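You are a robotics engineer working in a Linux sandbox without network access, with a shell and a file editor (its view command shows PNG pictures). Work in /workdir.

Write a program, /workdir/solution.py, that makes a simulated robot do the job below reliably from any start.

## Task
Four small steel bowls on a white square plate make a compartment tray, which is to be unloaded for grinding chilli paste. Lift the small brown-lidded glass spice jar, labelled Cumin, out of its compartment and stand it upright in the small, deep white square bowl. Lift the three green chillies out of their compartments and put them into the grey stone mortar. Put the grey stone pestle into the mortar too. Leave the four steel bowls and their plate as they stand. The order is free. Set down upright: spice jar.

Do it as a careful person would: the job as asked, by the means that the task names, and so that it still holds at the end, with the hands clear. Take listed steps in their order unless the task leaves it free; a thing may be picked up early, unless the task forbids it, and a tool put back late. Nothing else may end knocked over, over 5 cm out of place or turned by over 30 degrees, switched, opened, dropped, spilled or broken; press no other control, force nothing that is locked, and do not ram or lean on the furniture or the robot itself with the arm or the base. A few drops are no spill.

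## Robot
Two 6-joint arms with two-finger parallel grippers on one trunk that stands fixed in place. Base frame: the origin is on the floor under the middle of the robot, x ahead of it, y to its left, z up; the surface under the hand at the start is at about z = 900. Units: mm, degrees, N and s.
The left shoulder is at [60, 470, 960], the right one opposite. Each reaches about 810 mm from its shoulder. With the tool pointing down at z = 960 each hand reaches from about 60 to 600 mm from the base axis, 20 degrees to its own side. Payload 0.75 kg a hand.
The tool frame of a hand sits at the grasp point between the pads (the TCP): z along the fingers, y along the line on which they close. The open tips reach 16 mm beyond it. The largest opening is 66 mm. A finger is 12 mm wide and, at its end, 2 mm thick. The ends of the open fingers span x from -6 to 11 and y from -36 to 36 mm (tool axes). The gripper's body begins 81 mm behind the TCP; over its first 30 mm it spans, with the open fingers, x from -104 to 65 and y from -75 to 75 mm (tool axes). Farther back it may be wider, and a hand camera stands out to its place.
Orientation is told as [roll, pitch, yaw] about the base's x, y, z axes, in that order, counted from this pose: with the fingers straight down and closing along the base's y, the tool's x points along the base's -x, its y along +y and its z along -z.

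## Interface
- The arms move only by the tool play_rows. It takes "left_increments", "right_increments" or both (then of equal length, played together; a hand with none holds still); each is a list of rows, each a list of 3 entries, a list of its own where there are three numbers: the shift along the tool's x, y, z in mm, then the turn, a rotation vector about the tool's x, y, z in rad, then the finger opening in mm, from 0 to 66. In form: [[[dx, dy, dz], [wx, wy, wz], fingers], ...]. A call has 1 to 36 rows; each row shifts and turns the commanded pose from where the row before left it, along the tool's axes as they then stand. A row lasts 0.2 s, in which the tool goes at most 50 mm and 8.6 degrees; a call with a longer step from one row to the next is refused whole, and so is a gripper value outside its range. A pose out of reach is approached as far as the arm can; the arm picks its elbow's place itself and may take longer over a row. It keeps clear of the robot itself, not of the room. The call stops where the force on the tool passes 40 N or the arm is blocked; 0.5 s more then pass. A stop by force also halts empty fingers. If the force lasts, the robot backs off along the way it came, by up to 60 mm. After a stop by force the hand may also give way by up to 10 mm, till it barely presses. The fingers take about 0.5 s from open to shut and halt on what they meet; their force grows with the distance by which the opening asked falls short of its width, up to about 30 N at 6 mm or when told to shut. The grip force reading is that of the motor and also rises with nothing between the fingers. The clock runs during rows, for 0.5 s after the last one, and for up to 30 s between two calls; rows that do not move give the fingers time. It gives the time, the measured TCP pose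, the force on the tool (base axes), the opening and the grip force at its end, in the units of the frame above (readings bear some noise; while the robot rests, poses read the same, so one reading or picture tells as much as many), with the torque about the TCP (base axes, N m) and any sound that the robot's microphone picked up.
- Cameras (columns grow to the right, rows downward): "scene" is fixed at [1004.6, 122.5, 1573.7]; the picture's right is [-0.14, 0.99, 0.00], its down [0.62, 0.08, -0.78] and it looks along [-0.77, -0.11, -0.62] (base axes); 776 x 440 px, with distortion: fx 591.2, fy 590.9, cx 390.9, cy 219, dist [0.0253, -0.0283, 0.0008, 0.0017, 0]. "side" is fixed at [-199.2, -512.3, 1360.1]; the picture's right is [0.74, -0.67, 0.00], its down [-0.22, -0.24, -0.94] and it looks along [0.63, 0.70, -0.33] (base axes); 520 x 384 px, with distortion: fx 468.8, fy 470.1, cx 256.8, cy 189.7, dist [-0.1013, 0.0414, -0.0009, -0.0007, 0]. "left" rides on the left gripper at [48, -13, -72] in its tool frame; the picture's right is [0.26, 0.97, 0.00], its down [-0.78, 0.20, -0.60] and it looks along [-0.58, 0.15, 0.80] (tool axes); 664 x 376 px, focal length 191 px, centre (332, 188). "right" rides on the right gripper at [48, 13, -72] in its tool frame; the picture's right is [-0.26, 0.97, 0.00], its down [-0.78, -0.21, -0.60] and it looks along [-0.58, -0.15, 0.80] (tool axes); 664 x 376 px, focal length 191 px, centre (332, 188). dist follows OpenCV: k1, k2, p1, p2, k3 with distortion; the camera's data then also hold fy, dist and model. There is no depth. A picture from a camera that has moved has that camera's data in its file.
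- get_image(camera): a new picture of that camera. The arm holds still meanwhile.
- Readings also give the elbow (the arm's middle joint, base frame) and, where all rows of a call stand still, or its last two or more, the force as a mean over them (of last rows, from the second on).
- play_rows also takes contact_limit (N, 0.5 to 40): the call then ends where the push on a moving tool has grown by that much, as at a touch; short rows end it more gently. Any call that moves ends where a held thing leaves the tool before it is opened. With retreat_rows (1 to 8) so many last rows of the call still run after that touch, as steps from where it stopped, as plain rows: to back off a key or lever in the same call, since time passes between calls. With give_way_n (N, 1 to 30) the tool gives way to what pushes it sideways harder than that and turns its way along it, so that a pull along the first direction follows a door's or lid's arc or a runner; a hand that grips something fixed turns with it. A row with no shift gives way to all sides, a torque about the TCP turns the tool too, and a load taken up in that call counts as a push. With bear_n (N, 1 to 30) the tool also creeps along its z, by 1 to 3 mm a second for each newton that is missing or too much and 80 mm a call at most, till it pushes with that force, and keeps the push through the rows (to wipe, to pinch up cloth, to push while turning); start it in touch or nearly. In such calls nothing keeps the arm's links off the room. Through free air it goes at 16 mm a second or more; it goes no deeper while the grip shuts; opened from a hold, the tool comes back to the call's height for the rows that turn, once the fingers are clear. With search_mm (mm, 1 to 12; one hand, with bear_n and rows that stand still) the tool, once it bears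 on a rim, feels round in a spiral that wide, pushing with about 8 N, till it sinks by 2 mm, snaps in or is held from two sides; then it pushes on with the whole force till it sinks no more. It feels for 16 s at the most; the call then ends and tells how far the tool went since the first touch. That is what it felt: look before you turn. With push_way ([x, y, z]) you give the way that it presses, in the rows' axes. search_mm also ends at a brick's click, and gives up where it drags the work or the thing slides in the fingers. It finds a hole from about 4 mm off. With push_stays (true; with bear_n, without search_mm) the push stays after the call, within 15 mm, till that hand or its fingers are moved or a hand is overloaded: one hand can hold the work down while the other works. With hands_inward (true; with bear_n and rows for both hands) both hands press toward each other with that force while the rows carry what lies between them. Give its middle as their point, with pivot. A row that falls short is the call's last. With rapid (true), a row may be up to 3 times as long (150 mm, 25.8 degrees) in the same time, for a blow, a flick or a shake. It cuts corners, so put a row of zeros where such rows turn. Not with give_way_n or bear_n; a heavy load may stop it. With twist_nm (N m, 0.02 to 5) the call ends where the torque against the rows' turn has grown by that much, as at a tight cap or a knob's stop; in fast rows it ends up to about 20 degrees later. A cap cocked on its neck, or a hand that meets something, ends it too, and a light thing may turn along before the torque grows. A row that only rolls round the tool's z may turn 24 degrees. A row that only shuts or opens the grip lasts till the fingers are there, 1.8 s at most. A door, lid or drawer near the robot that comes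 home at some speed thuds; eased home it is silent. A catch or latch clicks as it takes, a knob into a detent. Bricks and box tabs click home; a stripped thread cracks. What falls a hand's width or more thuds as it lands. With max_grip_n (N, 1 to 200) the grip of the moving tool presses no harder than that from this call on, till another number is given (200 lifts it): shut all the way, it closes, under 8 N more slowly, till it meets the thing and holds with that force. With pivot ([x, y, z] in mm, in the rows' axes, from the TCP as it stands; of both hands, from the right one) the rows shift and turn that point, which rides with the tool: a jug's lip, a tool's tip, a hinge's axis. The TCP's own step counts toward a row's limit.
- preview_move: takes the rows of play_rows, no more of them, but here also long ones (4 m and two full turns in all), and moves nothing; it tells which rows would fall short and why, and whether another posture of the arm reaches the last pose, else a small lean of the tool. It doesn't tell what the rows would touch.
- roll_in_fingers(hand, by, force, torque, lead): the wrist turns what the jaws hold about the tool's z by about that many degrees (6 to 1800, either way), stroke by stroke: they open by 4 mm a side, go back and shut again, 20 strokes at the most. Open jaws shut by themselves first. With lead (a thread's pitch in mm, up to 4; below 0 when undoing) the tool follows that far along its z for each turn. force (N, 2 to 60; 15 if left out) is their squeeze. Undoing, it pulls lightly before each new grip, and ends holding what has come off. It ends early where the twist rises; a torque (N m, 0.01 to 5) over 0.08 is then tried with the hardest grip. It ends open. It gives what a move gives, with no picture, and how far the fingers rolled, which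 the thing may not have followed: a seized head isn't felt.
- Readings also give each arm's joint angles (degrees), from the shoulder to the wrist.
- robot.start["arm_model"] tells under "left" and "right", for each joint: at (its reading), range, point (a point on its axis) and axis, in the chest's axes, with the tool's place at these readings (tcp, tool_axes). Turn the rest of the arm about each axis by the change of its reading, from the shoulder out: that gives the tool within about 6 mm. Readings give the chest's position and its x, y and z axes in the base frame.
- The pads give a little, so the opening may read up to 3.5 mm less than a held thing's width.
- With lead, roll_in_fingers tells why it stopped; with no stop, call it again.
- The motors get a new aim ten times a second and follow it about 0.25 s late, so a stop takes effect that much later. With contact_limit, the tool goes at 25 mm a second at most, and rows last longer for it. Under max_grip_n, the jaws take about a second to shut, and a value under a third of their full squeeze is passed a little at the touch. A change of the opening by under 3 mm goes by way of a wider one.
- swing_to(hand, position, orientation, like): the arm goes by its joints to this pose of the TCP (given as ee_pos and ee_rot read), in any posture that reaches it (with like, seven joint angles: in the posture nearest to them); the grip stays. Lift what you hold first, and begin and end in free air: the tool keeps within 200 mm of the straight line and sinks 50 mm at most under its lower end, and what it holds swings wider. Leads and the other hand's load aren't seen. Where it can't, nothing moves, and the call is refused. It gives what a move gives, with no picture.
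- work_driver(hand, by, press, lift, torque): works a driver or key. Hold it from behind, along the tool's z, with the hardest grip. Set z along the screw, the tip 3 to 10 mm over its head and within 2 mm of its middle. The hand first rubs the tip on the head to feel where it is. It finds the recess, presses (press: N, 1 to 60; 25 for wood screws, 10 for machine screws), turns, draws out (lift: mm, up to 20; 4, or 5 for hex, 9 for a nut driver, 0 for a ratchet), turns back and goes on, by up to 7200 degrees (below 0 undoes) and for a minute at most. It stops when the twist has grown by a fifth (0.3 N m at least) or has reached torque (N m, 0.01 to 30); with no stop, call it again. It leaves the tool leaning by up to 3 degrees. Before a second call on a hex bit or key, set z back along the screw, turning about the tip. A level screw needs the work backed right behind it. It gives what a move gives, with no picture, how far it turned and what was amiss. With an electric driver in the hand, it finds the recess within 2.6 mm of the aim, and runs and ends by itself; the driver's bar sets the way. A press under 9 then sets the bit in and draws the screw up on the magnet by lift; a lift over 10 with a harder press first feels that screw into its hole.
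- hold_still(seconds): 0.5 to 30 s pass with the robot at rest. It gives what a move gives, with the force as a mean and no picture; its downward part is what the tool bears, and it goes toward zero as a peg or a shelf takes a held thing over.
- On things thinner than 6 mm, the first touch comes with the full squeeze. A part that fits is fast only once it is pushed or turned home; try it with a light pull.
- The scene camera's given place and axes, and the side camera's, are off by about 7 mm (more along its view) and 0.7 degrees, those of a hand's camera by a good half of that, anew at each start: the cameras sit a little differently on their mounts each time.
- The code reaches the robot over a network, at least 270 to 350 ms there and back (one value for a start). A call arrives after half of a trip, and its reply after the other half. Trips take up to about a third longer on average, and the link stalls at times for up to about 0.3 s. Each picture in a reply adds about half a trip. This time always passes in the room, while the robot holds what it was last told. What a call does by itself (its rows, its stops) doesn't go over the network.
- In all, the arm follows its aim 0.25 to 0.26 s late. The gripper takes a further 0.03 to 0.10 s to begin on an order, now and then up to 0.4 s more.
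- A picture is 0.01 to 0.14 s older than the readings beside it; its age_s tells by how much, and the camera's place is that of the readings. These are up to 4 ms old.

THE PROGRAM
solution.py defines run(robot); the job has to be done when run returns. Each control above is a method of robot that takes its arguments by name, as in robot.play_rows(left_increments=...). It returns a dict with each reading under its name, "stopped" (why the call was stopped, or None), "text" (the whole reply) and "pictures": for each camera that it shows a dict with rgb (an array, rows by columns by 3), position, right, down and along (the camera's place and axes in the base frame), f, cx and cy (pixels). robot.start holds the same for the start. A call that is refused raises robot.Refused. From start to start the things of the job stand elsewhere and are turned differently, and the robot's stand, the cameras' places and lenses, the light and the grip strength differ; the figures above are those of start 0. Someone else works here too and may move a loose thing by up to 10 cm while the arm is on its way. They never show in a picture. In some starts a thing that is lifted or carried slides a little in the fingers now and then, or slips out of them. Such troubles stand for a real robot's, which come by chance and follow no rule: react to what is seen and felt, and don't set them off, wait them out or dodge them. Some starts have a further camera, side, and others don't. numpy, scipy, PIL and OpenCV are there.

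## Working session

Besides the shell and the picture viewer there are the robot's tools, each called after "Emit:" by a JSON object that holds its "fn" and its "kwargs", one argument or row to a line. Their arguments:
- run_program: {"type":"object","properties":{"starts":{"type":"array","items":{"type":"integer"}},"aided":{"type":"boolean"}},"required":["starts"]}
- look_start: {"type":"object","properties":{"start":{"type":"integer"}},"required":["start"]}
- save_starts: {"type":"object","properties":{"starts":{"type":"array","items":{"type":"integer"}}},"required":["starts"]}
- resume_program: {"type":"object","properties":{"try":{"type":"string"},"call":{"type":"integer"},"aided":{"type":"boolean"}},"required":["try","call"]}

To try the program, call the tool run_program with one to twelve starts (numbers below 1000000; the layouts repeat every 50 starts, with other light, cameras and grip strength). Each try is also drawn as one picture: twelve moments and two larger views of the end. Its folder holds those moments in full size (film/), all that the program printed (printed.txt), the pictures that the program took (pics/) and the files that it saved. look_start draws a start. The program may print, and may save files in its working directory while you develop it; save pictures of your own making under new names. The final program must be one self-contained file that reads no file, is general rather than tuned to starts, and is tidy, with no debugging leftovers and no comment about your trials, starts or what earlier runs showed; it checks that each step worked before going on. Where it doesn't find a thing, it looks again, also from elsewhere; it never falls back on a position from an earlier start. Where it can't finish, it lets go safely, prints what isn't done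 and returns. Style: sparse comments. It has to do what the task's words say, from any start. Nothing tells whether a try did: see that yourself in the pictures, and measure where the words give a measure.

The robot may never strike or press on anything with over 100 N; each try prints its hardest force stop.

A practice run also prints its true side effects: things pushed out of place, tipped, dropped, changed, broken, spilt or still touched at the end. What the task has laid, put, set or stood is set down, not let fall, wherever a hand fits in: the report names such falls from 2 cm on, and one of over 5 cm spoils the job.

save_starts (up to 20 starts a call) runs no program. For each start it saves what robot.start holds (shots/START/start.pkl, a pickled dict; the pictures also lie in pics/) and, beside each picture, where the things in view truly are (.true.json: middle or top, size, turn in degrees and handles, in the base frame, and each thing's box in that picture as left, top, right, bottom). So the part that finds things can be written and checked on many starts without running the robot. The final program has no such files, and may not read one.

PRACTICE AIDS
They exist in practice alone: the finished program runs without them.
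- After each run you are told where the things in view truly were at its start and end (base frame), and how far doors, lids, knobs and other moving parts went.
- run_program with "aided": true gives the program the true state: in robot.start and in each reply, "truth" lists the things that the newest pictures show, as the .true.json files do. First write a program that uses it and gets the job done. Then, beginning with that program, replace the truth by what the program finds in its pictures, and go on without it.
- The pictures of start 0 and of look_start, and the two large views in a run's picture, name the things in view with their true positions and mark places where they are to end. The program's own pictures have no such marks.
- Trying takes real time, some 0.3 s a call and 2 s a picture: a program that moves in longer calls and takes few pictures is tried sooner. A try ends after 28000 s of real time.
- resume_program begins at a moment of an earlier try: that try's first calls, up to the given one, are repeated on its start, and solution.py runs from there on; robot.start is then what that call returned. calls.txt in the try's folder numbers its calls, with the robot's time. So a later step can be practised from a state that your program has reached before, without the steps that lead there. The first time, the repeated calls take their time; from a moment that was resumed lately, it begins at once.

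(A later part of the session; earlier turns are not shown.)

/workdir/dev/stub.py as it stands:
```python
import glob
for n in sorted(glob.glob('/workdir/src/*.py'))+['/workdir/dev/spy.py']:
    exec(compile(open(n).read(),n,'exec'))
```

Emit:
{"fn": "run_program", "kwargs": {
  "starts": [20,21,22,23,24],
  "aided": false
}}

```text
start 20: the program ran to its end; ended at 487 s after 202 calls; force stops 0; side effects: none; picture: runs/033_start20/film.png
truly, at the start (base frame, mm): spice jar middle [403.0, -123.0, 957.0], turned -90.0 degrees; square bowl middle [320.0, 60.0, 929.0], turned -89.0 degrees; chilli middle [403.0, -217.0, 949.0], turned -90.0 degrees; mortar middle [508.0, 32.0, 945.0], turned -3.0 degrees; chilli middle [497.0, -123.0, 949.0], turned -90.0 degrees; chilli middle [497.0, -217.0, 949.0], turned -90.0 degrees; pestle middle [372.0, 308.0, 919.0], turned 108.0 degrees; lid middle [403.0, -123.0, 1001.0], turned -90.0 degrees; small steel bowl middle [403.0, -217.0, 921.0], turned -90.0 degrees; small steel bowl middle [403.0, -123.0, 921.0], turned -90.0 degrees; square plate middle [450.0, -170.0, 908.0], turned -90.0 degrees; small steel bowl middle [497.0, -217.0, 921.0], turned -90.0 degrees; small steel bowl middle [497.0, -123.0, 921.0], turned -90.0 degrees; measuring jug middle [650.0, 585.0, 972.0], turned -110.0 degrees
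truly, at the end (base frame, mm): spice jar middle [320.0, 59.0, 953.0], turned -71.0 degrees; square bowl middle [320.0, 60.0, 929.0], turned -89.0 degrees; chilli middle [547.0, 49.0, 979.0], turned -151.0 degrees; mortar middle [508.0, 32.0, 945.0], turned -3.0 degrees; chilli middle [525.0, 2.0, 976.0], turned -3.0 degrees; chilli middle [518.0, 58.0, 962.0], turned 9.0 degrees; pestle middle [493.0, 48.0, 981.0], turned -43.0 degrees; socket switch middle [532.0, -730.0, 1109.0], turned to 8.0 degrees (shut -8.0, open 8.0); peeled garlic clove middle [560.0, -479.0, 908.0]; garlic bowl middle [570.0, -480.0, 912.0], turned -90.0 degrees; peeled garlic clove middle [580.0, -481.0, 908.0]; mixer plug middle [610.0, -723.0, 1110.0], turned 180.0 degrees; small steel bowl middle [403.0, -217.0, 921.0], turned -90.0 degrees; measuring jug middle [650.0, 585.0, 972.0], turned -110.0 degrees; small steel bowl middle [497.0, -217.0, 921.0], turned -90.0 degrees; chilli paste bowl middle [585.0, 247.0, 918.0], turned -90.0 degrees
truly, parts that move: socket switch turns from -8 (shut) to 8 (open) degrees: 8 at the start, 8 to 8 on the way, 8 at the end; top left counter unit drawer slides from 0 (shut) to 475 (open) mm: 0 at the start, 0 to 0 on the way, 0 at the end

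start 21: the program ran to its end; ended at 789 s after 296 calls; force stops 0; side effects: katori was pushed out of place; picture: runs/033_start21/film.png
truly, at the start (base frame, mm): spice jar middle [503.0, -123.0, 957.0], turned -90.0 degrees; square bowl middle [431.0, 48.0, 929.0], turned 124.0 degrees; chilli middle [503.0, -217.0, 949.0], turned -90.0 degrees; mortar middle [609.0, 53.0, 945.0], turned 79.0 degrees; chilli middle [597.0, -123.0, 949.0], turned -90.0 degrees; chilli middle [597.0, -217.0, 949.0], turned -90.0 degrees; pestle middle [510.0, 249.0, 919.0], turned -28.0 degrees; socket switch middle [632.0, -730.0, 1109.0], turned to 8.0 degrees (shut -8.0, open 8.0); door middle [-125.0, -780.0, 999.0], turned to 0.0 degrees (shut 0.0, open 100.0)
truly, at the end (base frame, mm): spice jar middle [428.0, 42.0, 953.0], turned -72.0 degrees; square bowl middle [431.0, 48.0, 929.0], turned 124.0 degrees; chilli middle [595.0, 12.0, 983.0], turned -123.0 degrees; mortar middle [609.0, 53.0, 945.0], turned 79.0 degrees; chilli middle [630.0, 23.0, 980.0], turned -22.0 degrees; chilli middle [585.0, 45.0, 960.0], turned -105.0 degrees; pestle middle [643.0, 55.0, 993.0], turned 179.0 degrees; socket switch middle [632.0, -730.0, 1109.0], turned to 8.0 degrees (shut -8.0, open 8.0); small steel bowl middle [476.0, -203.0, 921.0], turned -90.0 degrees; peeled garlic clove middle [660.0, -479.0, 908.0]; garlic bowl middle [670.0, -480.0, 912.0], turned -90.0 degrees; peeled garlic clove middle [680.0, -481.0, 908.0]; mixer plug middle [710.0, -723.0, 1110.0], turned 180.0 degrees; square plate middle [547.0, -170.0, 908.0], turned -90.0 degrees; small steel bowl middle [622.0, -207.0, 921.0], turned -55.0 degrees; small steel bowl middle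 [501.0, -123.0, 921.0], turned -90.0 degrees
truly, parts that move: socket switch turns from -8 (shut) to 8 (open) degrees: 8 at the start, 8 to 8 on the way, 8 at the end; door turns from 0 (shut) to 100 (open) degrees: 0 at the start, 0 to 0 on the way, 0 at the end; top left counter unit drawer slides from 0 (shut) to 475 (open) mm: 0 at the start, 0 to 0 on the way, 0 at the end
the fingers missed the chilli
something keeps the fingers from the chilli

start 22: the program ran to its end; ended at 482 s after 202 calls; force stops 0; side effects: none; picture: runs/033_start22/film.png
truly, at the start (base frame, mm): spice jar middle [453.0, -173.0, 957.0], turned -90.0 degrees; square bowl middle [382.0, 31.0, 929.0], turned 41.0 degrees; chilli middle [453.0, -267.0, 949.0], turned -90.0 degrees; mortar middle [562.0, 38.0, 945.0], turned 77.0 degrees; chilli middle [547.0, -173.0, 949.0], turned -90.0 degrees; chilli middle [547.0, -267.0, 949.0], turned -90.0 degrees; pestle middle [390.0, 228.0, 919.0], turned 83.0 degrees; lid middle [453.0, -173.0, 1001.0], turned -90.0 degrees; small steel bowl middle [453.0, -173.0, 921.0], turned -90.0 degrees; small steel bowl middle [453.0, -267.0, 921.0], turned -90.0 degrees; square plate middle [500.0, -220.0, 908.0], turned -90.0 degrees; small steel bowl middle [547.0, -173.0, 921.0], turned -90.0 degrees; small steel bowl middle [547.0, -267.0, 921.0], turned -90.0 degrees
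truly, at the end (base frame, mm): spice jar middle [384.0, 28.0, 953.0], turned -70.0 degrees; square bowl middle [382.0, 31.0, 929.0], turned 41.0 degrees; chilli middle [533.0, 24.0, 969.0], turned 84.0 degrees; mortar middle [562.0, 38.0, 945.0], turned 77.0 degrees; chilli middle [561.0, 50.0, 961.0], turned 49.0 degrees; chilli middle [583.0, 50.0, 962.0], turned -17.0 degrees; pestle middle [595.0, 23.0, 995.0], turned 167.0 degrees; small steel bowl middle [453.0, -267.0, 921.0], turned -90.0 degrees; peeled garlic clove middle [610.0, -529.0, 908.0]; garlic bowl middle [620.0, -530.0, 912.0], turned -90.0 degrees; small steel bowl middle [547.0, -267.0, 921.0], turned -90.0 degrees; peeled garlic clove middle [630.0, -531.0, 908.0]; socket switch middle [582.0, -780.0, 1109.0], turned to 8.0 degrees (shut -8.0, open 8.0); square plate middle [500.0, -220.0, 908.0], turned -90.0 degrees; measuring jug middle [700.0, 535.0, 972.0], turned -110.0 degrees; small steel bowl middle [453.0, -173.0, 921.0], turned -90.0 degrees
truly, parts that move: top left counter unit drawer slides from 0 (shut) to 475 (open) mm: 0 at the start, 0 to 0 on the way, 0 at the end; socket switch turns from -8 (shut) to 8 (open) degrees: 8 at the start, 8 to 8 on the way, 8 at the end

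start 23: the program ran to its end; ended at 534 s after 226 calls; force stops 0; side effects: none; picture: runs/033_start23/film.png
truly, at the start (base frame, mm): spice jar middle [453.0, -173.0, 957.0], turned -90.0 degrees; square bowl middle [372.0, 22.0, 929.0], turned 111.0 degrees; chilli middle [453.0, -267.0, 949.0], turned -90.0 degrees; mortar middle [574.0, -2.0, 945.0], turned 4.0 degrees; chilli middle [547.0, -173.0, 949.0], turned -90.0 degrees; chilli middle [547.0, -267.0, 949.0], turned -90.0 degrees; pestle middle [464.0, 289.0, 919.0], turned 111.0 degrees; lid middle [453.0, -173.0, 1001.0], turned -90.0 degrees; small steel bowl middle [453.0, -173.0, 921.0], turned -90.0 degrees; small steel bowl middle [453.0, -267.0, 921.0], turned -90.0 degrees; square plate middle [500.0, -220.0, 908.0], turned -90.0 degrees; small steel bowl middle [547.0, -173.0, 921.0], turned -90.0 degrees; small steel bowl middle [547.0, -267.0, 921.0], turned -90.0 degrees
truly, at the end (base frame, mm): spice jar middle [373.0, 18.0, 953.0], turned -73.0 degrees; square bowl middle [372.0, 22.0, 929.0], turned 111.0 degrees; chilli middle [581.0, 7.0, 957.0], turned -157.0 degrees; mortar middle [574.0, -2.0, 945.0], turned 4.0 degrees; chilli middle [584.0, 22.0, 968.0], turned -178.0 degrees; chilli middle [589.0, -8.0, 959.0], turned -155.0 degrees; pestle middle [593.0, -15.0, 992.0], turned 167.0 degrees; small steel bowl middle [453.0, -267.0, 921.0], turned -90.0 degrees; peeled garlic clove middle [610.0, -529.0, 908.0]; small steel bowl middle [547.0, -267.0, 921.0], turned -90.0 degrees; garlic bowl middle [620.0, -530.0, 912.0], turned -90.0 degrees; peeled garlic clove middle [630.0, -531.0, 908.0]; socket switch middle [582.0, -780.0, 1109.0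], turned to 8.0 degrees (shut -8.0, open 8.0); square plate middle [500.0, -220.0, 908.0], turned -90.0 degrees; small steel bowl middle [453.0, -173.0, 921.0], turned -90.0 degrees; measuring jug middle [700.0, 535.0, 972.0], turned -110.0 degrees
truly, parts that move: top left counter unit drawer slides from 0 (shut) to 475 (open) mm: 0 at the start, 0 to 0 on the way, 0 at the end; socket switch turns from -8 (shut) to 8 (open) degrees: 8 at the start, 8 to 8 on the way, 8 at the end

start 24: the program ran to its end; ended at 525 s after 209 calls; force stops 0; side effects: none; picture: runs/033_start24/film.png
truly, at the start (base frame, mm): spice jar middle [403.0, -73.0, 957.0], turned -90.0 degrees; square bowl middle [361.0, 92.0, 929.0], turned 95.0 degrees; chilli middle [403.0, -167.0, 949.0], turned -90.0 degrees; mortar middle [512.0, 143.0, 945.0], turned 174.0 degrees; chilli middle [497.0, -73.0, 949.0], turned -90.0 degrees; chilli middle [497.0, -167.0, 949.0], turned -90.0 degrees; pestle middle [400.0, 296.0, 919.0], turned 157.0 degrees; lid middle [403.0, -73.0, 1001.0], turned -90.0 degrees; small steel bowl middle [403.0, -73.0, 921.0], turned -90.0 degrees; small steel bowl middle [403.0, -167.0, 921.0], turned -90.0 degrees; square plate middle [450.0, -120.0, 908.0], turned -90.0 degrees; small steel bowl middle [497.0, -73.0, 921.0], turned -90.0 degrees; small steel bowl middle [497.0, -167.0, 921.0], turned -90.0 degrees; chilli paste bowl middle [585.0, 297.0, 918.0], turned -90.0 degrees
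truly, at the end (base frame, mm): spice jar middle [361.0, 91.0, 953.0], turned -84.0 degrees; square bowl middle [361.0, 92.0, 929.0], turned 95.0 degrees; chilli middle [524.0, 164.0, 962.0], turned 179.0 degrees; mortar middle [512.0, 143.0, 945.0], turned 174.0 degrees; chilli middle [538.0, 143.0, 972.0], turned 160.0 degrees; chilli middle [530.0, 120.0, 971.0], turned -54.0 degrees; pestle middle [512.0, 110.0, 990.0], turned 127.0 degrees; socket switch middle [532.0, -680.0, 1109.0], turned to 8.0 degrees (shut -8.0, open 8.0); mixer plug middle [610.0, -673.0, 1110.0], turned -180.0 degrees; peeled garlic clove middle [560.0, -428.0, 908.0]; garlic bowl middle [570.0, -430.0, 912.0], turned -90.0 degrees; peeled garlic clove middle [580.0, -431.0, 908.0]; chilli paste bowl middle [585.0, 297.0, 918.0], turned -90.0 degrees; measuring jug middle [650.0, 635.0, 972.0], turned -110.0 degrees; small steel bowl middle [403.0, -167.0, 921.0], turned -90.0 degrees; square plate middle [645.0, 356.0, 908.0], turned -85.0 degrees
truly, parts that move: socket switch turns from -8 (shut) to 8 (open) degrees: 8 at the start, 8 to 8 on the way, 8 at the end; top left counter unit drawer slides from 0 (shut) to 475 (open) mm: 0 at the start, 0 to 0 on the way, 0 at the end; top right counter unit drawer slides from 0 (shut) to 475 (open) mm: 0 at the start, 0 to 0 on the way, 0 at the end
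```

View /workdir/runs/033_start21/film.png

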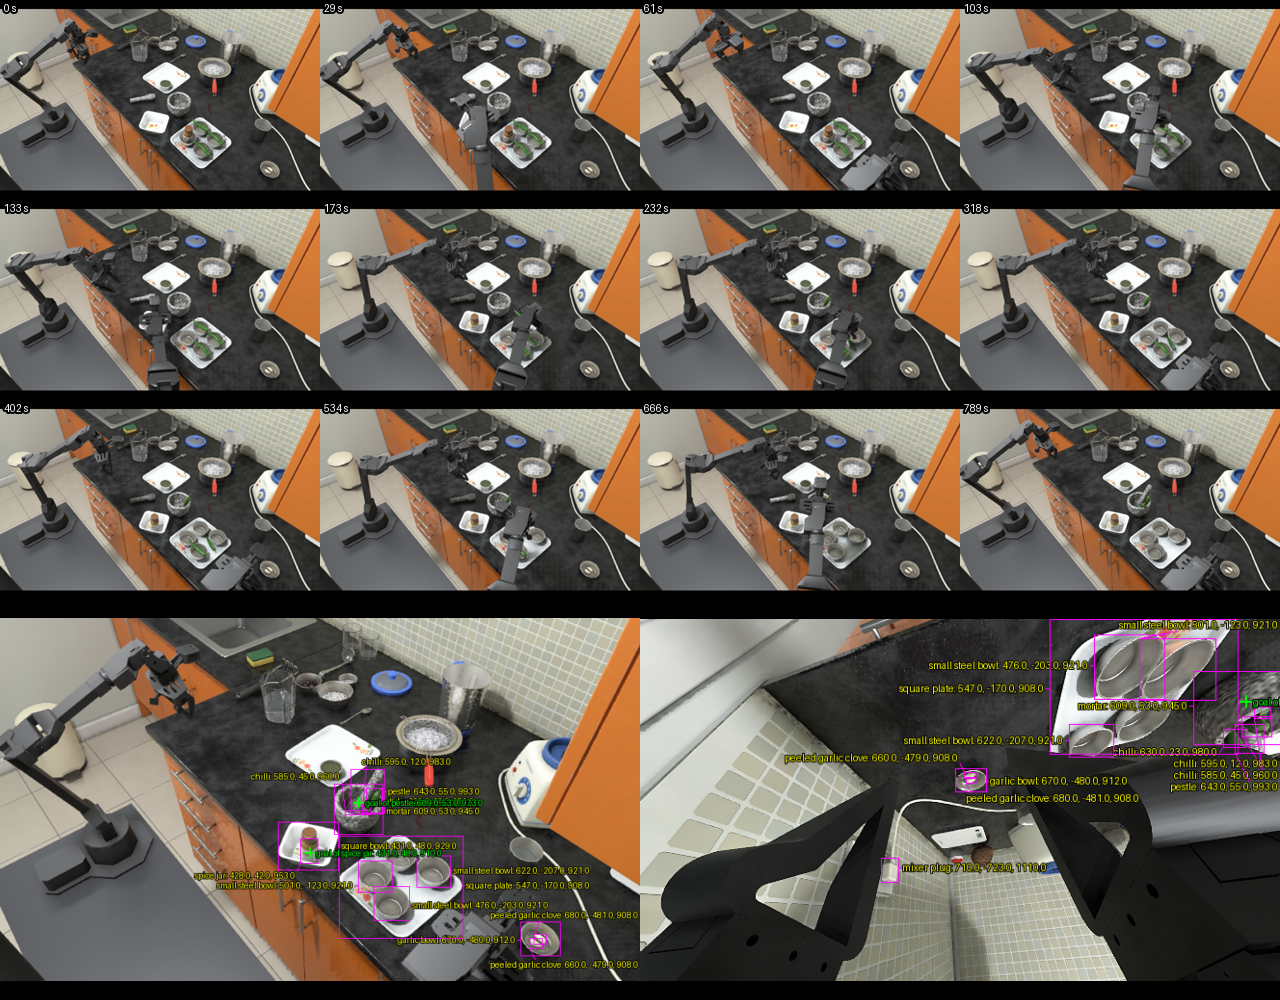

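View /workdir/runs/033_start20/film.png

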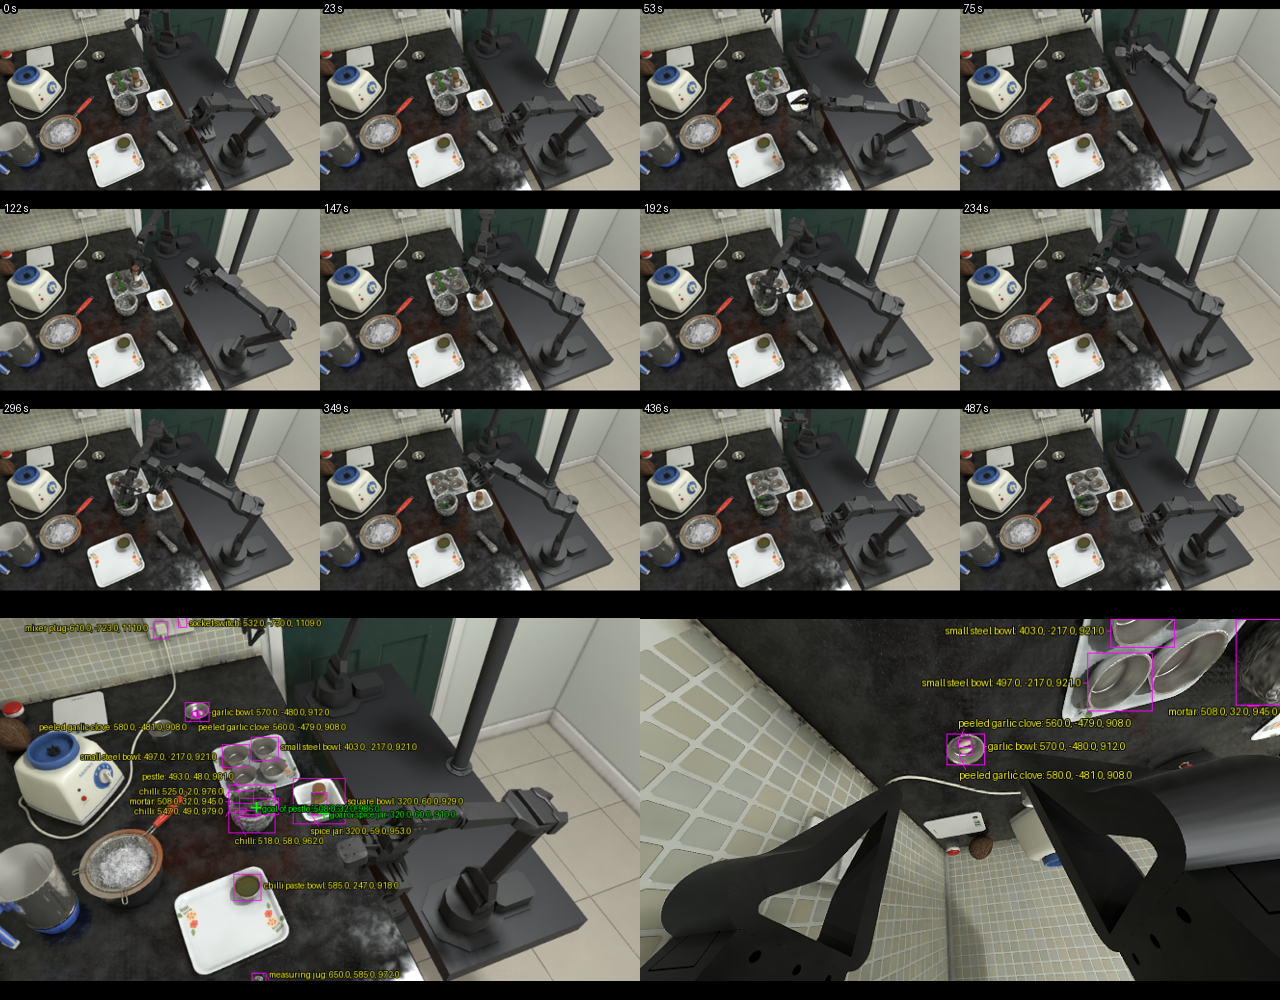

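```bash
cd /workdir; ls runs/033_start21 runs/033_start21/pics | head -30; cat runs/033_start21/printed.txt; sed -n 1,12p runs/033_start21/calls.txt | cut -c1-200
```

```text
runs/033_start21:
calls.txt
film
film.png
pics
printed.txt
solution.py

runs/033_start21/pics:
000_left.json
000_left.png
000_right.json
000_right.png
000_scene.json
000_scene.png
000_side.json
000_side.png
006_right.json
006_right.png
008_right.json
008_right.png
011_right.json
011_right.png
013_right.json
013_right.png
016_right.json
016_right.png
019_right.json
019_right.png
021_right.json
the fingers missed the chilli
something keeps the fingers from the chilli
1 1.0 s swing_to
2 3.3 s play_rows
3 4.3 s swing_to
4 10.6 s play_rows
5 10.9 s get_image
6 14.7 s play_rows
7 15.0 s get_image
8 18.5 s play_rows
9 18.8 s get_image
10 23.4 s play_rows
11 23.8 s get_image
12 26.0 s play_rows
```

```bash
cd /workdir && cp dev/stub.py solution.py && cat dev/S dev/L dev/R
```

```text
#!/bin/bash
# S NNN : short summary of all runs with that number
for d in $(ls -d /workdir/runs/$1_* | sort -V); do echo "== $(basename $d) $(grep -c PICK $d/log.txt) picks, down: $(grep "move lower" $d/log.txt | sed -E 's/.*miss \[ *[^ ]+ +[^ ]+ +([^] ]+) *\].*(F[0-9]+)/\1\2/' | tr '\n' ' ')"
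grep "SETBACK\|MOVED\|REPLY\|RELAY\|NUDGE\|Trace" $d/log.txt | sed 's/  */ /g' | cut -c1-110 | head -${N:-8}
grep FINAL $d/log.txt | sed -E 's/.*FINAL (.)[a-z ]* /\1/; s/\.0?//g; s/  */ /g; s/\[ /[/g; s/ t [0-9]+ \[([0-9]+),.*/\1/' | tr '\n' ' '; echo; done
#!/bin/bash
# L run from to
awk -v a=$2 -v b=$3 '$1>=a && $1<=b' /workdir/runs/$1/log.txt | grep -v 'move \(release\|deliver\)\|release at'"${4:+\\|$4}" | sed 's/  */ /g' | cut -c1-${W:-170}
#!/bin/bash
for d in /workdir/runs/$1_*; do echo -n "$(basename $d): "; grep "RELEASED\|lowered" $d/log.txt | grep -v jar | sed -E 's/\.0?([],]| )/\1/g; s/  */ /g; s/\[ /[/g; s/RELEASED (.)\w+ err .* moved (\[[^]]*\]).*/R\1\2/; s/lowered short/L/; s/ z \[([0-9]+),.*/ z\1/; s/ err //' | cut -d' ' -f3- | tail -n +2 | tr '\n' ';'; echo; done
```

Emit:
{"fn": "save_starts", "kwargs": {
  "starts": [20,21,22,23,24]
}}

```text
shots/20: start.pkl, pics/000_scene.true.json, pics/000_right.true.json, pics/000_left.true.json, pics/000_side.true.json
shots/21: start.pkl, pics/000_scene.true.json, pics/000_right.true.json, pics/000_left.true.json, pics/000_side.true.json
shots/22: start.pkl, pics/000_scene.true.json, pics/000_right.true.json, pics/000_left.true.json, pics/000_side.true.json
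shots/23: start.pkl, pics/000_scene.true.json, pics/000_right.true.json, pics/000_left.true.json, pics/000_side.true.json
shots/24: start.pkl, pics/000_scene.true.json, pics/000_right.true.json, pics/000_left.true.json, pics/000_side.true.json
```

Emit:
{"fn": "run_program", "kwargs": {
  "starts": [21,71,121],
  "aided": true
}}

```text
start 21: the program ran to its end; ended at 535 s after 217 calls; force stops 0; side effects: none; picture: runs/035_start21/film.png
truly, at the start (base frame, mm): spice jar middle [503.0, -123.0, 957.0], turned -90.0 degrees; square bowl middle [431.0, 48.0, 929.0], turned 124.0 degrees; chilli middle [503.0, -217.0, 949.0], turned -90.0 degrees; mortar middle [609.0, 53.0, 945.0], turned 79.0 degrees; chilli middle [597.0, -123.0, 949.0], turned -90.0 degrees; chilli middle [597.0, -217.0, 949.0], turned -90.0 degrees; pestle middle [510.0, 249.0, 919.0], turned -28.0 degrees; socket switch middle [632.0, -730.0, 1109.0], turned to 8.0 degrees (shut -8.0, open 8.0); door middle [-125.0, -780.0, 999.0], turned to 0.0 degrees (shut 0.0, open 100.0)
truly, at the end (base frame, mm): spice jar middle [432.0, 49.0, 953.0], turned -72.0 degrees; square bowl middle [431.0, 48.0, 929.0], turned 124.0 degrees; chilli middle [577.0, 32.0, 980.0], turned -162.0 degrees; mortar middle [609.0, 53.0, 945.0], turned 79.0 degrees; chilli middle [610.0, 74.0, 962.0], turned 32.0 degrees; chilli middle [616.0, 20.0, 969.0], turned -144.0 degrees; pestle middle [643.0, 60.0, 994.0], turned -160.0 degrees; socket switch middle [632.0, -730.0, 1109.0], turned to 8.0 degrees (shut -8.0, open 8.0); small steel bowl middle [503.0, -217.0, 921.0], turned -91.0 degrees; peeled garlic clove middle [660.0, -479.0, 908.0]; garlic bowl middle [670.0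, -480.0, 912.0], turned -90.0 degrees; peeled garlic clove middle [680.0, -481.0, 908.0]; small steel bowl middle [597.0, -216.0, 921.0], turned -90.0 degrees; mixer plug middle [710.0, -723.0, 1110.0], turned 180.0 degrees; square plate middle [550.0, -170.0, 908.0], turned -90.0 degrees
truly, parts that move: socket switch turns from -8 (shut) to 8 (open) degrees: 8 at the start, 8 to 8 on the way, 8 at the end; door turns from 0 (shut) to 100 (open) degrees: 0 at the start, 0 to 0 on the way, 0 at the end; top left counter unit drawer slides from 0 (shut) to 475 (open) mm: 0 at the start, 0 to 0 on the way, 0 at the end

start 71: the program ran to its end; ended at 541 s after 211 calls; force stops 0; side effects: none; picture: runs/035_start71/film.png
truly, at the start (base frame, mm): spice jar middle [503.0, -123.0, 957.0], turned -90.0 degrees; square bowl middle [431.0, 48.0, 929.0], turned 124.0 degrees; chilli middle [503.0, -217.0, 949.0], turned -90.0 degrees; mortar middle [609.0, 53.0, 945.0], turned 79.0 degrees; chilli middle [597.0, -123.0, 949.0], turned -90.0 degrees; chilli middle [597.0, -217.0, 949.0], turned -90.0 degrees; pestle middle [510.0, 249.0, 919.0], turned -28.0 degrees; lid middle [503.0, -123.0, 1001.0], turned -90.0 degrees; small steel bowl middle [503.0, -123.0, 921.0], turned -90.0 degrees; small steel bowl middle [503.0, -217.0, 921.0], turned -90.0 degrees; square plate middle [550.0, -170.0, 908.0], turned -90.0 degrees; small steel bowl middle [597.0, -123.0, 921.0], turned -90.0 degrees; small steel bowl middle [597.0, -217.0, 921.0], turned -90.0 degrees
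truly, at the end (base frame, mm): spice jar middle [431.0, 46.0, 953.0], turned -74.0 degrees; square bowl middle [431.0, 48.0, 929.0], turned 124.0 degrees; chilli middle [582.0, 64.0, 963.0], turned -142.0 degrees; mortar middle [609.0, 53.0, 945.0], turned 79.0 degrees; chilli middle [613.0, 66.0, 961.0], turned 24.0 degrees; chilli middle [621.0, 13.0, 985.0], turned -124.0 degrees; pestle middle [639.0, 52.0, 989.0], turned -156.0 degrees; socket switch middle [632.0, -730.0, 1109.0], turned to 8.0 degrees (shut -8.0, open 8.0); small steel bowl middle [503.0, -217.0, 921.0], turned -92.0 degrees; peeled garlic clove middle [660.0, -478.0, 908.0]; garlic bowl middle [670.0, -480.0, 912.0], turned -90.0 degrees; peeled garlic clove middle [680.0, -481.0, 908.0]; small steel bowl middle [597.0, -217.0, 921.0], turned -90.0 degrees; mixer plug middle [710.0, -723.0, 1110.0], turned -180.0 degrees; square plate middle [550.0, -170.0, 908.0], turned -90.0 degrees
truly, parts that move: socket switch turns from -8 (shut) to 8 (open) degrees: 8 at the start, 8 to 8 on the way, 8 at the end; top left counter unit drawer slides from 0 (shut) to 475 (open) mm: 0 at the start, 0 to 0 on the way, 0 at the end

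start 121: the program ran to its end; ended at 518 s after 208 calls; force stops 0; side effects: none; picture: runs/035_start121/film.png
truly, at the start (base frame, mm): spice jar middle [503.0, -123.0, 957.0], turned -90.0 degrees; square bowl middle [431.0, 48.0, 929.0], turned 124.0 degrees; chilli middle [503.0, -217.0, 949.0], turned -90.0 degrees; mortar middle [609.0, 53.0, 945.0], turned 79.0 degrees; chilli middle [597.0, -123.0, 949.0], turned -90.0 degrees; chilli middle [597.0, -217.0, 949.0], turned -90.0 degrees; pestle middle [510.0, 249.0, 919.0], turned -28.0 degrees; lid middle [503.0, -123.0, 1001.0], turned -90.0 degrees; small steel bowl middle [503.0, -123.0, 921.0], turned -90.0 degrees; small steel bowl middle [503.0, -217.0, 921.0], turned -90.0 degrees; square plate middle [550.0, -170.0, 908.0], turned -90.0 degrees; small steel bowl middle [597.0, -123.0, 921.0], turned -90.0 degrees; small steel bowl middle [597.0, -217.0, 921.0], turned -90.0 degrees
truly, at the end (base frame, mm): spice jar middle [433.0, 45.0, 953.0], turned -73.0 degrees; square bowl middle [431.0, 48.0, 929.0], turned 124.0 degrees; chilli middle [584.0, 26.0, 980.0], turned -137.0 degrees; mortar middle [609.0, 53.0, 945.0], turned 79.0 degrees; chilli middle [641.0, 31.0, 985.0], turned -7.0 degrees; chilli middle [626.0, 42.0, 958.0], turned -89.0 degrees; pestle middle [629.0, 54.0, 984.0], turned 172.0 degrees; small steel bowl middle [503.0, -217.0, 921.0], turned -91.0 degrees; peeled garlic clove middle [660.0, -479.0, 908.0]; garlic bowl middle [670.0, -480.0, 912.0], turned -90.0 degrees; peeled garlic clove middle [680.0, -481.0, 908.0]; small steel bowl middle [597.0, -217.0, 921.0], turned -90.0 degrees; mixer plug middle [710.0, -723.0, 1110.0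], turned 180.0 degrees; square plate middle [550.0, -170.0, 908.0], turned -90.0 degrees
truly, parts that move: socket switch turns from -8 (shut) to 8 (open) degrees: 8 at the start, 8 to 8 on the way, 8 at the end; top left counter unit drawer slides from 0 (shut) to 475 (open) mm: 0 at the start, 0 to 0 on the way, 0 at the end
```

```bash
cd /workdir && dev/S 035; awk '$2>195 && $2<262' runs/033_start21/calls.txt | tr '\n' ';'; echo; ls runs/033_start21/pics | grep png | tr '\n' ' '; grep "plan\|PICK" runs/035_start21/log.txt | cut -c1-120
```

```text
== 035_start21 5 picks, down:  134       move lower miss [0.3 1.1 6.2] g 40.2  195       move lower miss [ 1.6 -0.3  3.6] g 15.0  252       move lower miss [-1.  -1.1 35.8] g 16.5  267       move lower miss [ 1.4 -1.7 -1.1] g 16.4  334       move lower miss [-0.3  0.7 -1.4] g 15.5  454       move lower miss [1.9 2.4 6.6] g 26.3 
 233 NUDGE [ 597. -123.] [-3. 0. 9.] call 96 ['pick', 'move', 'trace', 'play_rows']
s[1 1 953]903 c[-32 -21 980]918 c[1 21 962]915 c[7 -33 969]915 p[34 7 994]915 
== 035_start71 5 picks, down:  136       move lower miss [0.6 1.6 6.9] g 41.1  200       move lower miss [ 0.  -0.1  0.7] g 15.4  259       move lower miss [ 0.8 -3.3 35.6] g 16.1  271       move lower miss [-2.  -0.1  0.7] g 16.3  336       move lower miss [-2.   3.3  3. ] g 15.8  459       move lower miss [-4.1 -6.2  5.3] g 26.6 
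s[0 -2 953]903 c[-27 11 963]912 c[4 13 961]915 c[12 -40 985]923 p[30 -1 989]913 
== 035_start121 5 picks, down:  134       move lower miss [ 1.   1.8 10. ] g 40.3  196       move lower miss [0.5 0.4 4.3] g 15.4  254       move lower miss [ 1.1 -2.5 -0.1] g 16.5  318       move lower miss [0.7 0.3 0.6] g 15.5  437       move lower miss [-0.3 -0.1 10.7] g 26.1 
s[2 -3 953]903 c[-25 -27 980]918 c[32 -22 985]922 c[17 -11 958]910 p[20 1 984]912 
85 203.0 s play_rows;86 203.3 s get_image;87 207.1 s play_rows;88 207.5 s get_image;89 215.2 s play_rows;90 215.5 s get_image;91 218.5 s play_rows;92 218.8 s get_image;93 221.5 s play_rows;94 223.1 s play_rows;95 226.5 s play_rows;96 228.1 s play_rows;97 230.0 s play_rows;98 232.1 s play_rows;99 234.3 s play_rows;100 239.0 s play_rows;101 243.0 s play_rows;102 243.4 s get_image;103 245.6 s play_rows;104 246.0 s get_image;105 249.0 s play_rows;106 249.3 s get_image;107 252.0 s play_rows;108 252.3 s get_image;109 256.0 s play_rows;110 256.3 s get_image;111 260.0 s play_rows;112 260.3 s get_image;
000_left.png 000_right.png 000_scene.png 000_side.png 006_right.png 008_right.png 011_right.png 013_right.png 016_right.png 019_right.png 021_right.png 024_right.png 026_right.png 030_left.png 033_left.png 035_left.png 038_left.png 040_left.png 043_left.png 045_left.png 048_left.png 050_left.png 054_right.png 057_right.png 059_right.png 062_right.png 067_right.png 070_left.png 071_right.png 083_right.png 085_right.png 088_right.png 090_right.png 095_right.png 097_left.png 098_right.png 108_right.png 111_right.png 113_right.png 116_right.png 127_right.png 130_right.png 132_right.png 134_right.png 136_right.png 139_right.png 142_left.png 144_left.png 147_left.png 149_left.png 151_left.png 153_left.png 157_right.png 159_right.png 161_right.png 164_right.png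 173_right.png 175_right.png 177_right.png 179_right.png 181_right.png 183_right.png 187_left.png 189_left.png 191_left.png 193_left.png 195_left.png 198_left.png 202_right.png 204_right.png 207_right.png 209_right.png 213_right.png 215_left.png 216_right.png 218_left.png 219_right.png 228_right.png 231_right.png 233_right.png 235_right.png 239_right.png 242_left.png 243_right.png 245_left.png 246_right.png 256_right.png 258_right.png 260_right.png 262_right.png 264_right.png 266_right.png 269_left.png 271_left.png 273_left.png 276_left.png 278_left.png 280_left.png 283_left.png 286_left.png 288_left.png 290_left.png 294_left.png 297_right.png 298_left.png 302_right.png 303_left.png 313_right.png 315_right.png 317_right.png 320_right.png 322_right.png 324_right.png 327_left.png 329_left.png 331_left.png 333_left.png 335_left.png 337_left.png   78 PICK jar(504,-125,959) az0 el90 err[1,-2,2] y-90 t0 z907-1007 call 40 rss 282
  78     plan right 5 12 [38. 16. 97.  0. 21. -0.]  0.2s
 107     plan right -5 12 [38. 16. 97. -0. 21.  0.]  0.2s
 143 PICK chilli(595,-227,955) az-71 el-19 err[-2,-10,6] y-90 t2 z939-959 call 62 rss 282
 143     plan right 90 19 [14. 43. 48. 27. 81. 84.]  4.8s
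 160     plan right 64 19 [ 18.  36.  59.  15.  69. 101.]  4.7s
 204 PICK chilli(594,-135,952) az-90 el6 err[-5,-12,6] y-88 t9 z930-963 call 87 rss 320
 204     plan right 86 25 [ 21.  42.  52.  31.  68. 101.]  5.1s
 219     plan right 82 19 [ 35.  37.  60. -16.  54. 127.]  4.7s
 275 PICK chilli(503,-226,955) az-84 el-7 err[0,-9,6] y-90 t1 z939-960 call 114 rss 326
 275     plan right 50 -20 [ 40.  38.  55. -23.  94. -52.]  4.8s
 291     plan right 45 19 [ 19.  24.  79.  21.  72. 104.]  6.5s
 397 PICK pestle(512,247,921) az-26 el-1 err[2,-2,2] y-28 t0 z900-939 call 164 rss 358
 397     plan left 8 -32 [-26.  22.  86.  -0.  66.   1.]  0.6s
 422     plan left -2 -32 [-26.  20.  90.  -0.  60.   2.]  0.6s
```

```bash
cd /workdir && python3 - <<'E'
import numpy as np
from PIL import Image
L=lambda n:np.array(Image.open(f'runs/033_start21/pics/{n}_right.png').convert('RGB'))
im=np.concatenate([np.concatenate([L(i) for i in r],1) for r in(('108','111'),('113','116'),('157','159'),('161','164'))],0)
Image.fromarray(im).save('dev/g1.png')
E
cat dev/peek.py; sed -i 's/\.\*(F\[0-9\]+)\/\\1\\2\//.*\/\\1\//' dev/S; dev/S 035 | head -3
```

```text
import numpy as np, cv2
def run(robot):
    ims=[]
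    P={h:np.array(robot.start[h+'_ee_pos']) for h in('left','right')}
    h=min(P,key=lambda h:P[h][2]); c=P[h]
    print(h,c,robot.start[h+'_ee_rot'],robot.start[h+'_joint angles'],robot.start[h+'_force'],robot.start[h+'_moment'])
    for cam in('scene','left','right','side'):
        try: r=robot.get_image(camera=cam)
        except Exception as e: continue
        p=r['pictures'][cam]
        if cam=='scene':
            for t in r.get('truth',[]):
                if t['name'] in('chilli','mortar','pestle','spice jar'): print(t['name'],t['centre'],t['yaw'],t['tilt'],t['foot_top_z'])
        q=np.array([p['right'],p['down'],p['along']])@(c-p['position']); u=q[:2]/q[2]*p['f']+[p['cx'],p['cy']]
        s=200/(130*p['f']/q[2]) if cam!=h else 1.2
        ims.append(cv2.warpAffine(p['rgb'][:,:,::-1].copy(),np.array([[s,0,200-s*u[0]],[0,s,200-s*u[1]]]),(400,400),flags=cv2.INTER_CUBIC))
    cv2.imwrite('/workdir/dev/g1.png',np.hstack(ims))
== 035_start21 5 picks, down: 6.2 3.6 35.8 -1.1 -1.4 6.6 
 233 NUDGE [ 597. -123.] [-3. 0. 9.] call 96 ['pick', 'move', 'trace', 'play_rows']
s[1 1 953]903 c[-32 -21 980]918 c[1 21 962]915 c[7 -33 969]915 p[34 7 994]915 
```

View /workdir/dev/g1.png

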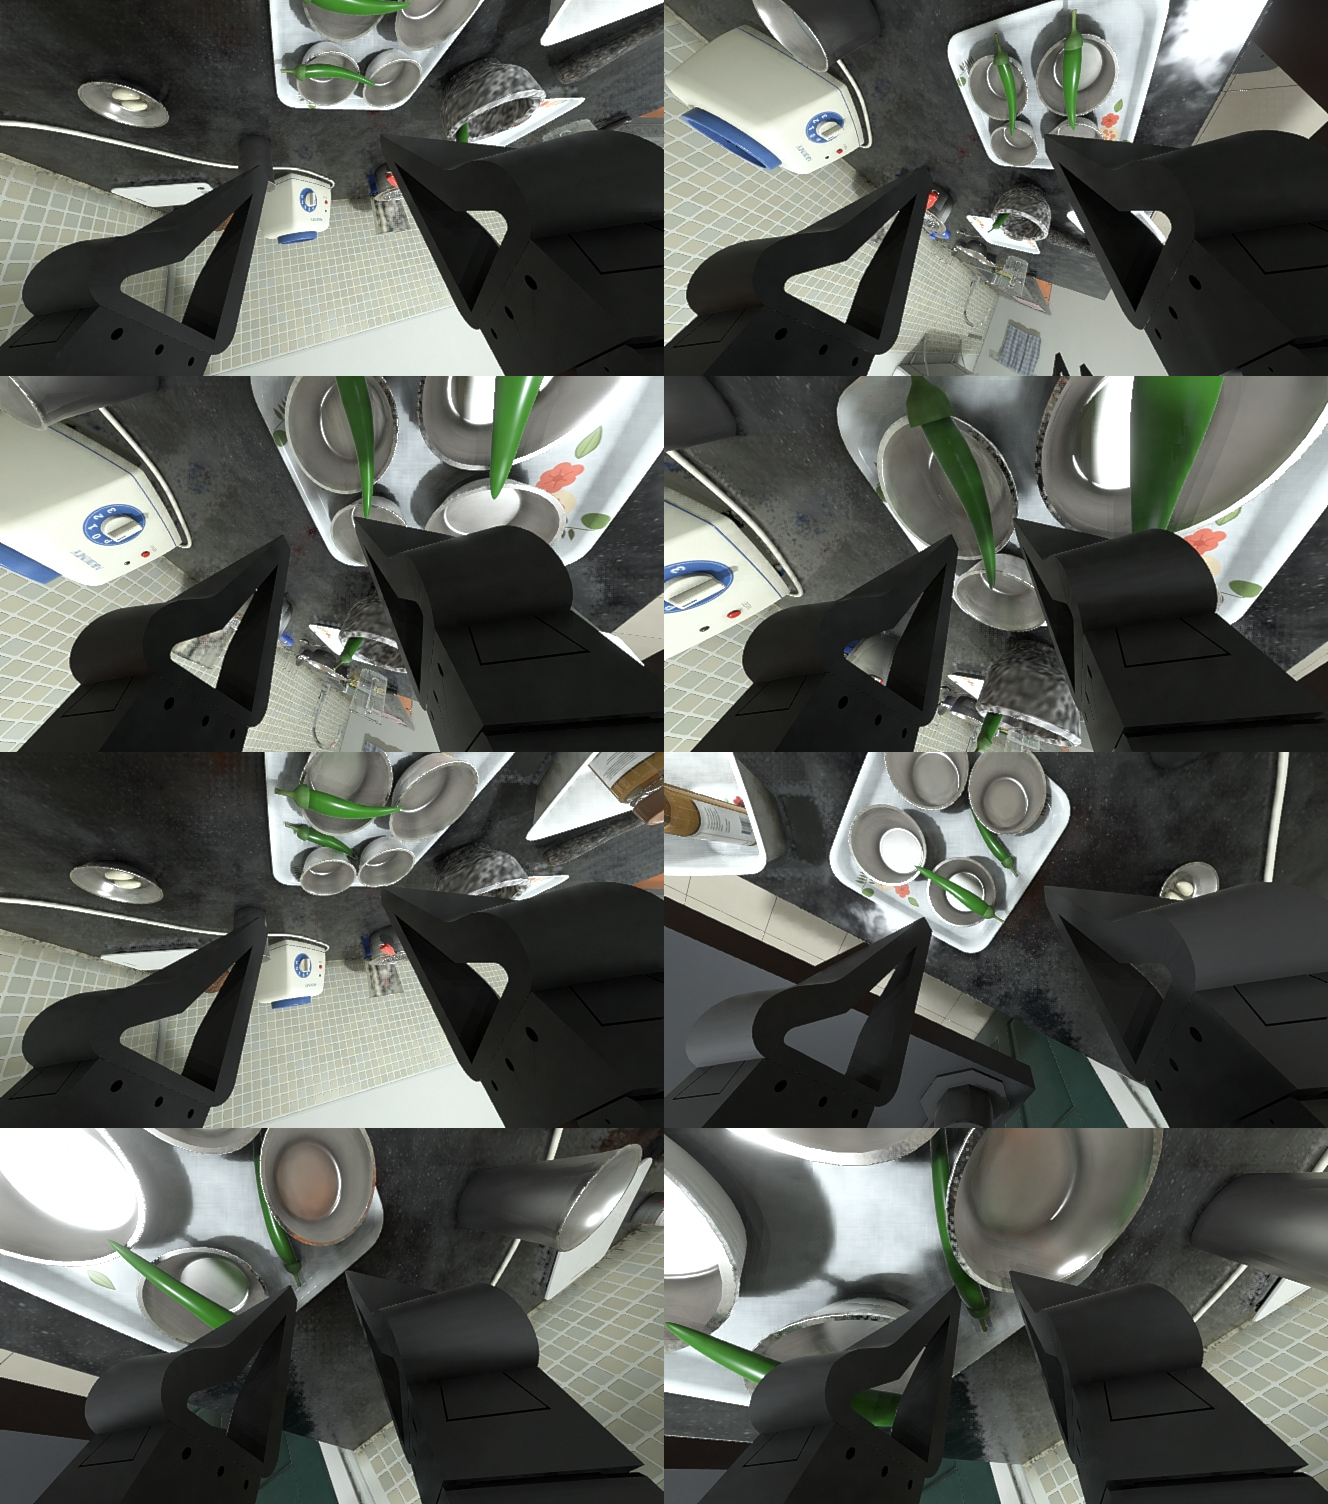

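```bash
cd /workdir && sed -i "s/in('chilli','mortar','pestle','spice jar')/in('chilli','small steel bowl','square plate')/; s/if cam=='scene':/if cam in('scene',h):/" dev/peek.py && cp dev/peek.py solution.py
```

```text
(no output)
```

Emit:
{"fn": "resume_program", "kwargs": {
  "try": "033_start21",
  "call": 93,
  "aided": true
}}

```text
start 21: the program ran to its end; ended at 224 s after 4 calls; force stops 0; side effects: none; picture: runs/036_start21/film.png
truly, at the start (base frame, mm): spice jar middle [503.0, -123.0, 957.0], turned -90.0 degrees; square bowl middle [431.0, 48.0, 929.0], turned 124.0 degrees; chilli middle [503.0, -217.0, 949.0], turned -90.0 degrees; mortar middle [609.0, 53.0, 945.0], turned 79.0 degrees; chilli middle [597.0, -123.0, 949.0], turned -90.0 degrees; chilli middle [597.0, -217.0, 949.0], turned -90.0 degrees; pestle middle [510.0, 249.0, 919.0], turned -28.0 degrees; socket switch middle [632.0, -730.0, 1109.0], turned to 8.0 degrees (shut -8.0, open 8.0); door middle [-125.0, -780.0, 999.0], turned to 0.0 degrees (shut 0.0, open 100.0)
truly, at the end (base frame, mm): spice jar middle [428.0, 42.0, 953.0], turned -72.0 degrees; square bowl middle [431.0, 48.0, 929.0], turned 124.0 degrees; chilli middle [503.0, -217.0, 949.0], turned -90.0 degrees; mortar middle [609.0, 53.0, 945.0], turned 79.0 degrees; chilli middle [629.0, 23.0, 981.0], turned -22.0 degrees; chilli middle [586.0, -212.0, 911.0], turned -125.0 degrees; pestle middle [510.0, 249.0, 919.0], turned -28.0 degrees; small steel bowl middle [621.0, -224.0, 921.0], turned -94.0 degrees; square plate middle [550.0, -170.0, 908.0], turned -90.0 degrees; small steel bowl middle [597.0, -123.0, 921.0], turned -90.0 degrees; small steel bowl middle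 [503.0, -217.0, 921.0], turned -90.0 degrees; small steel bowl middle [503.0, -123.0, 921.0], turned -90.0 degrees; lid middle [428.0, 42.0, 997.0], turned -72.0 degrees; steel tumbler middle [794.0, -337.0, 953.0], turned -90.0 degrees; peeled garlic clove middle [660.0, -479.0, 908.0]; garlic bowl middle [670.0, -480.0, 912.0], turned -90.0 degrees
truly, parts that move: socket switch turns from -8 (shut) to 8 (open) degrees: 8 at the start, 8 to 8 on the way, 8 at the end; door turns from 0 (shut) to 100 (open) degrees: 0 at the start, 0 to 0 on the way, 0 at the end
right [ 584.3 -196.1  948.4] [-18.2, -7.9, 85.0] [28.8, 36.5, 0.0, 59.1, -4.2, 65.0, -53.8] [2.4, 1.6, 5.0] [-0.17, 0.31, -0.05]
chilli [503.0, -217.0, 949.0] -90.0 1 [939.0, 959.0]
chilli [629.0, 23.0, 981.0] -22.0 65 [919.0, 1042.0]
chilli [586.0, -212.0, 911.0] -125.0 97 [896.0, 925.0]
small steel bowl [621.0, -224.0, 921.0] -94.0 0 [903.0, 940.0]
square plate [550.0, -170.0, 908.0] -90.0 0 [900.0, 917.0]
small steel bowl [597.0, -123.0, 921.0] -90.0 0 [903.0, 940.0]
small steel bowl [503.0, -217.0, 921.0] -90.0 0 [903.0, 940.0]
small steel bowl [503.0, -123.0, 921.0] -90.0 0 [903.0, 940.0]
chilli [503.0, -217.0, 949.0] -90.0 1 [939.0, 959.0]
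chilli [629.0, 23.0, 981.0] -22.0 65 [919.0, 1042.0]
chilli [586.0, -212.0, 911.0] -125.0 97 [896.0, 925.0]
small steel bowl [621.0, -224.0, 921.0] -94.0 0 [903.0, 940.0]
square plate [550.0, -170.0, 908.0] -90.0 0 [900.0, 917.0]
small steel bowl [597.0, -123.0, 921.0] -90.0 0 [903.0, 940.0]
small steel bowl [503.0, -217.0, 921.0] -90.0 0 [903.0, 940.0]
small steel bowl [503.0, -123.0, 921.0] -90.0 0 [903.0, 940.0]
```

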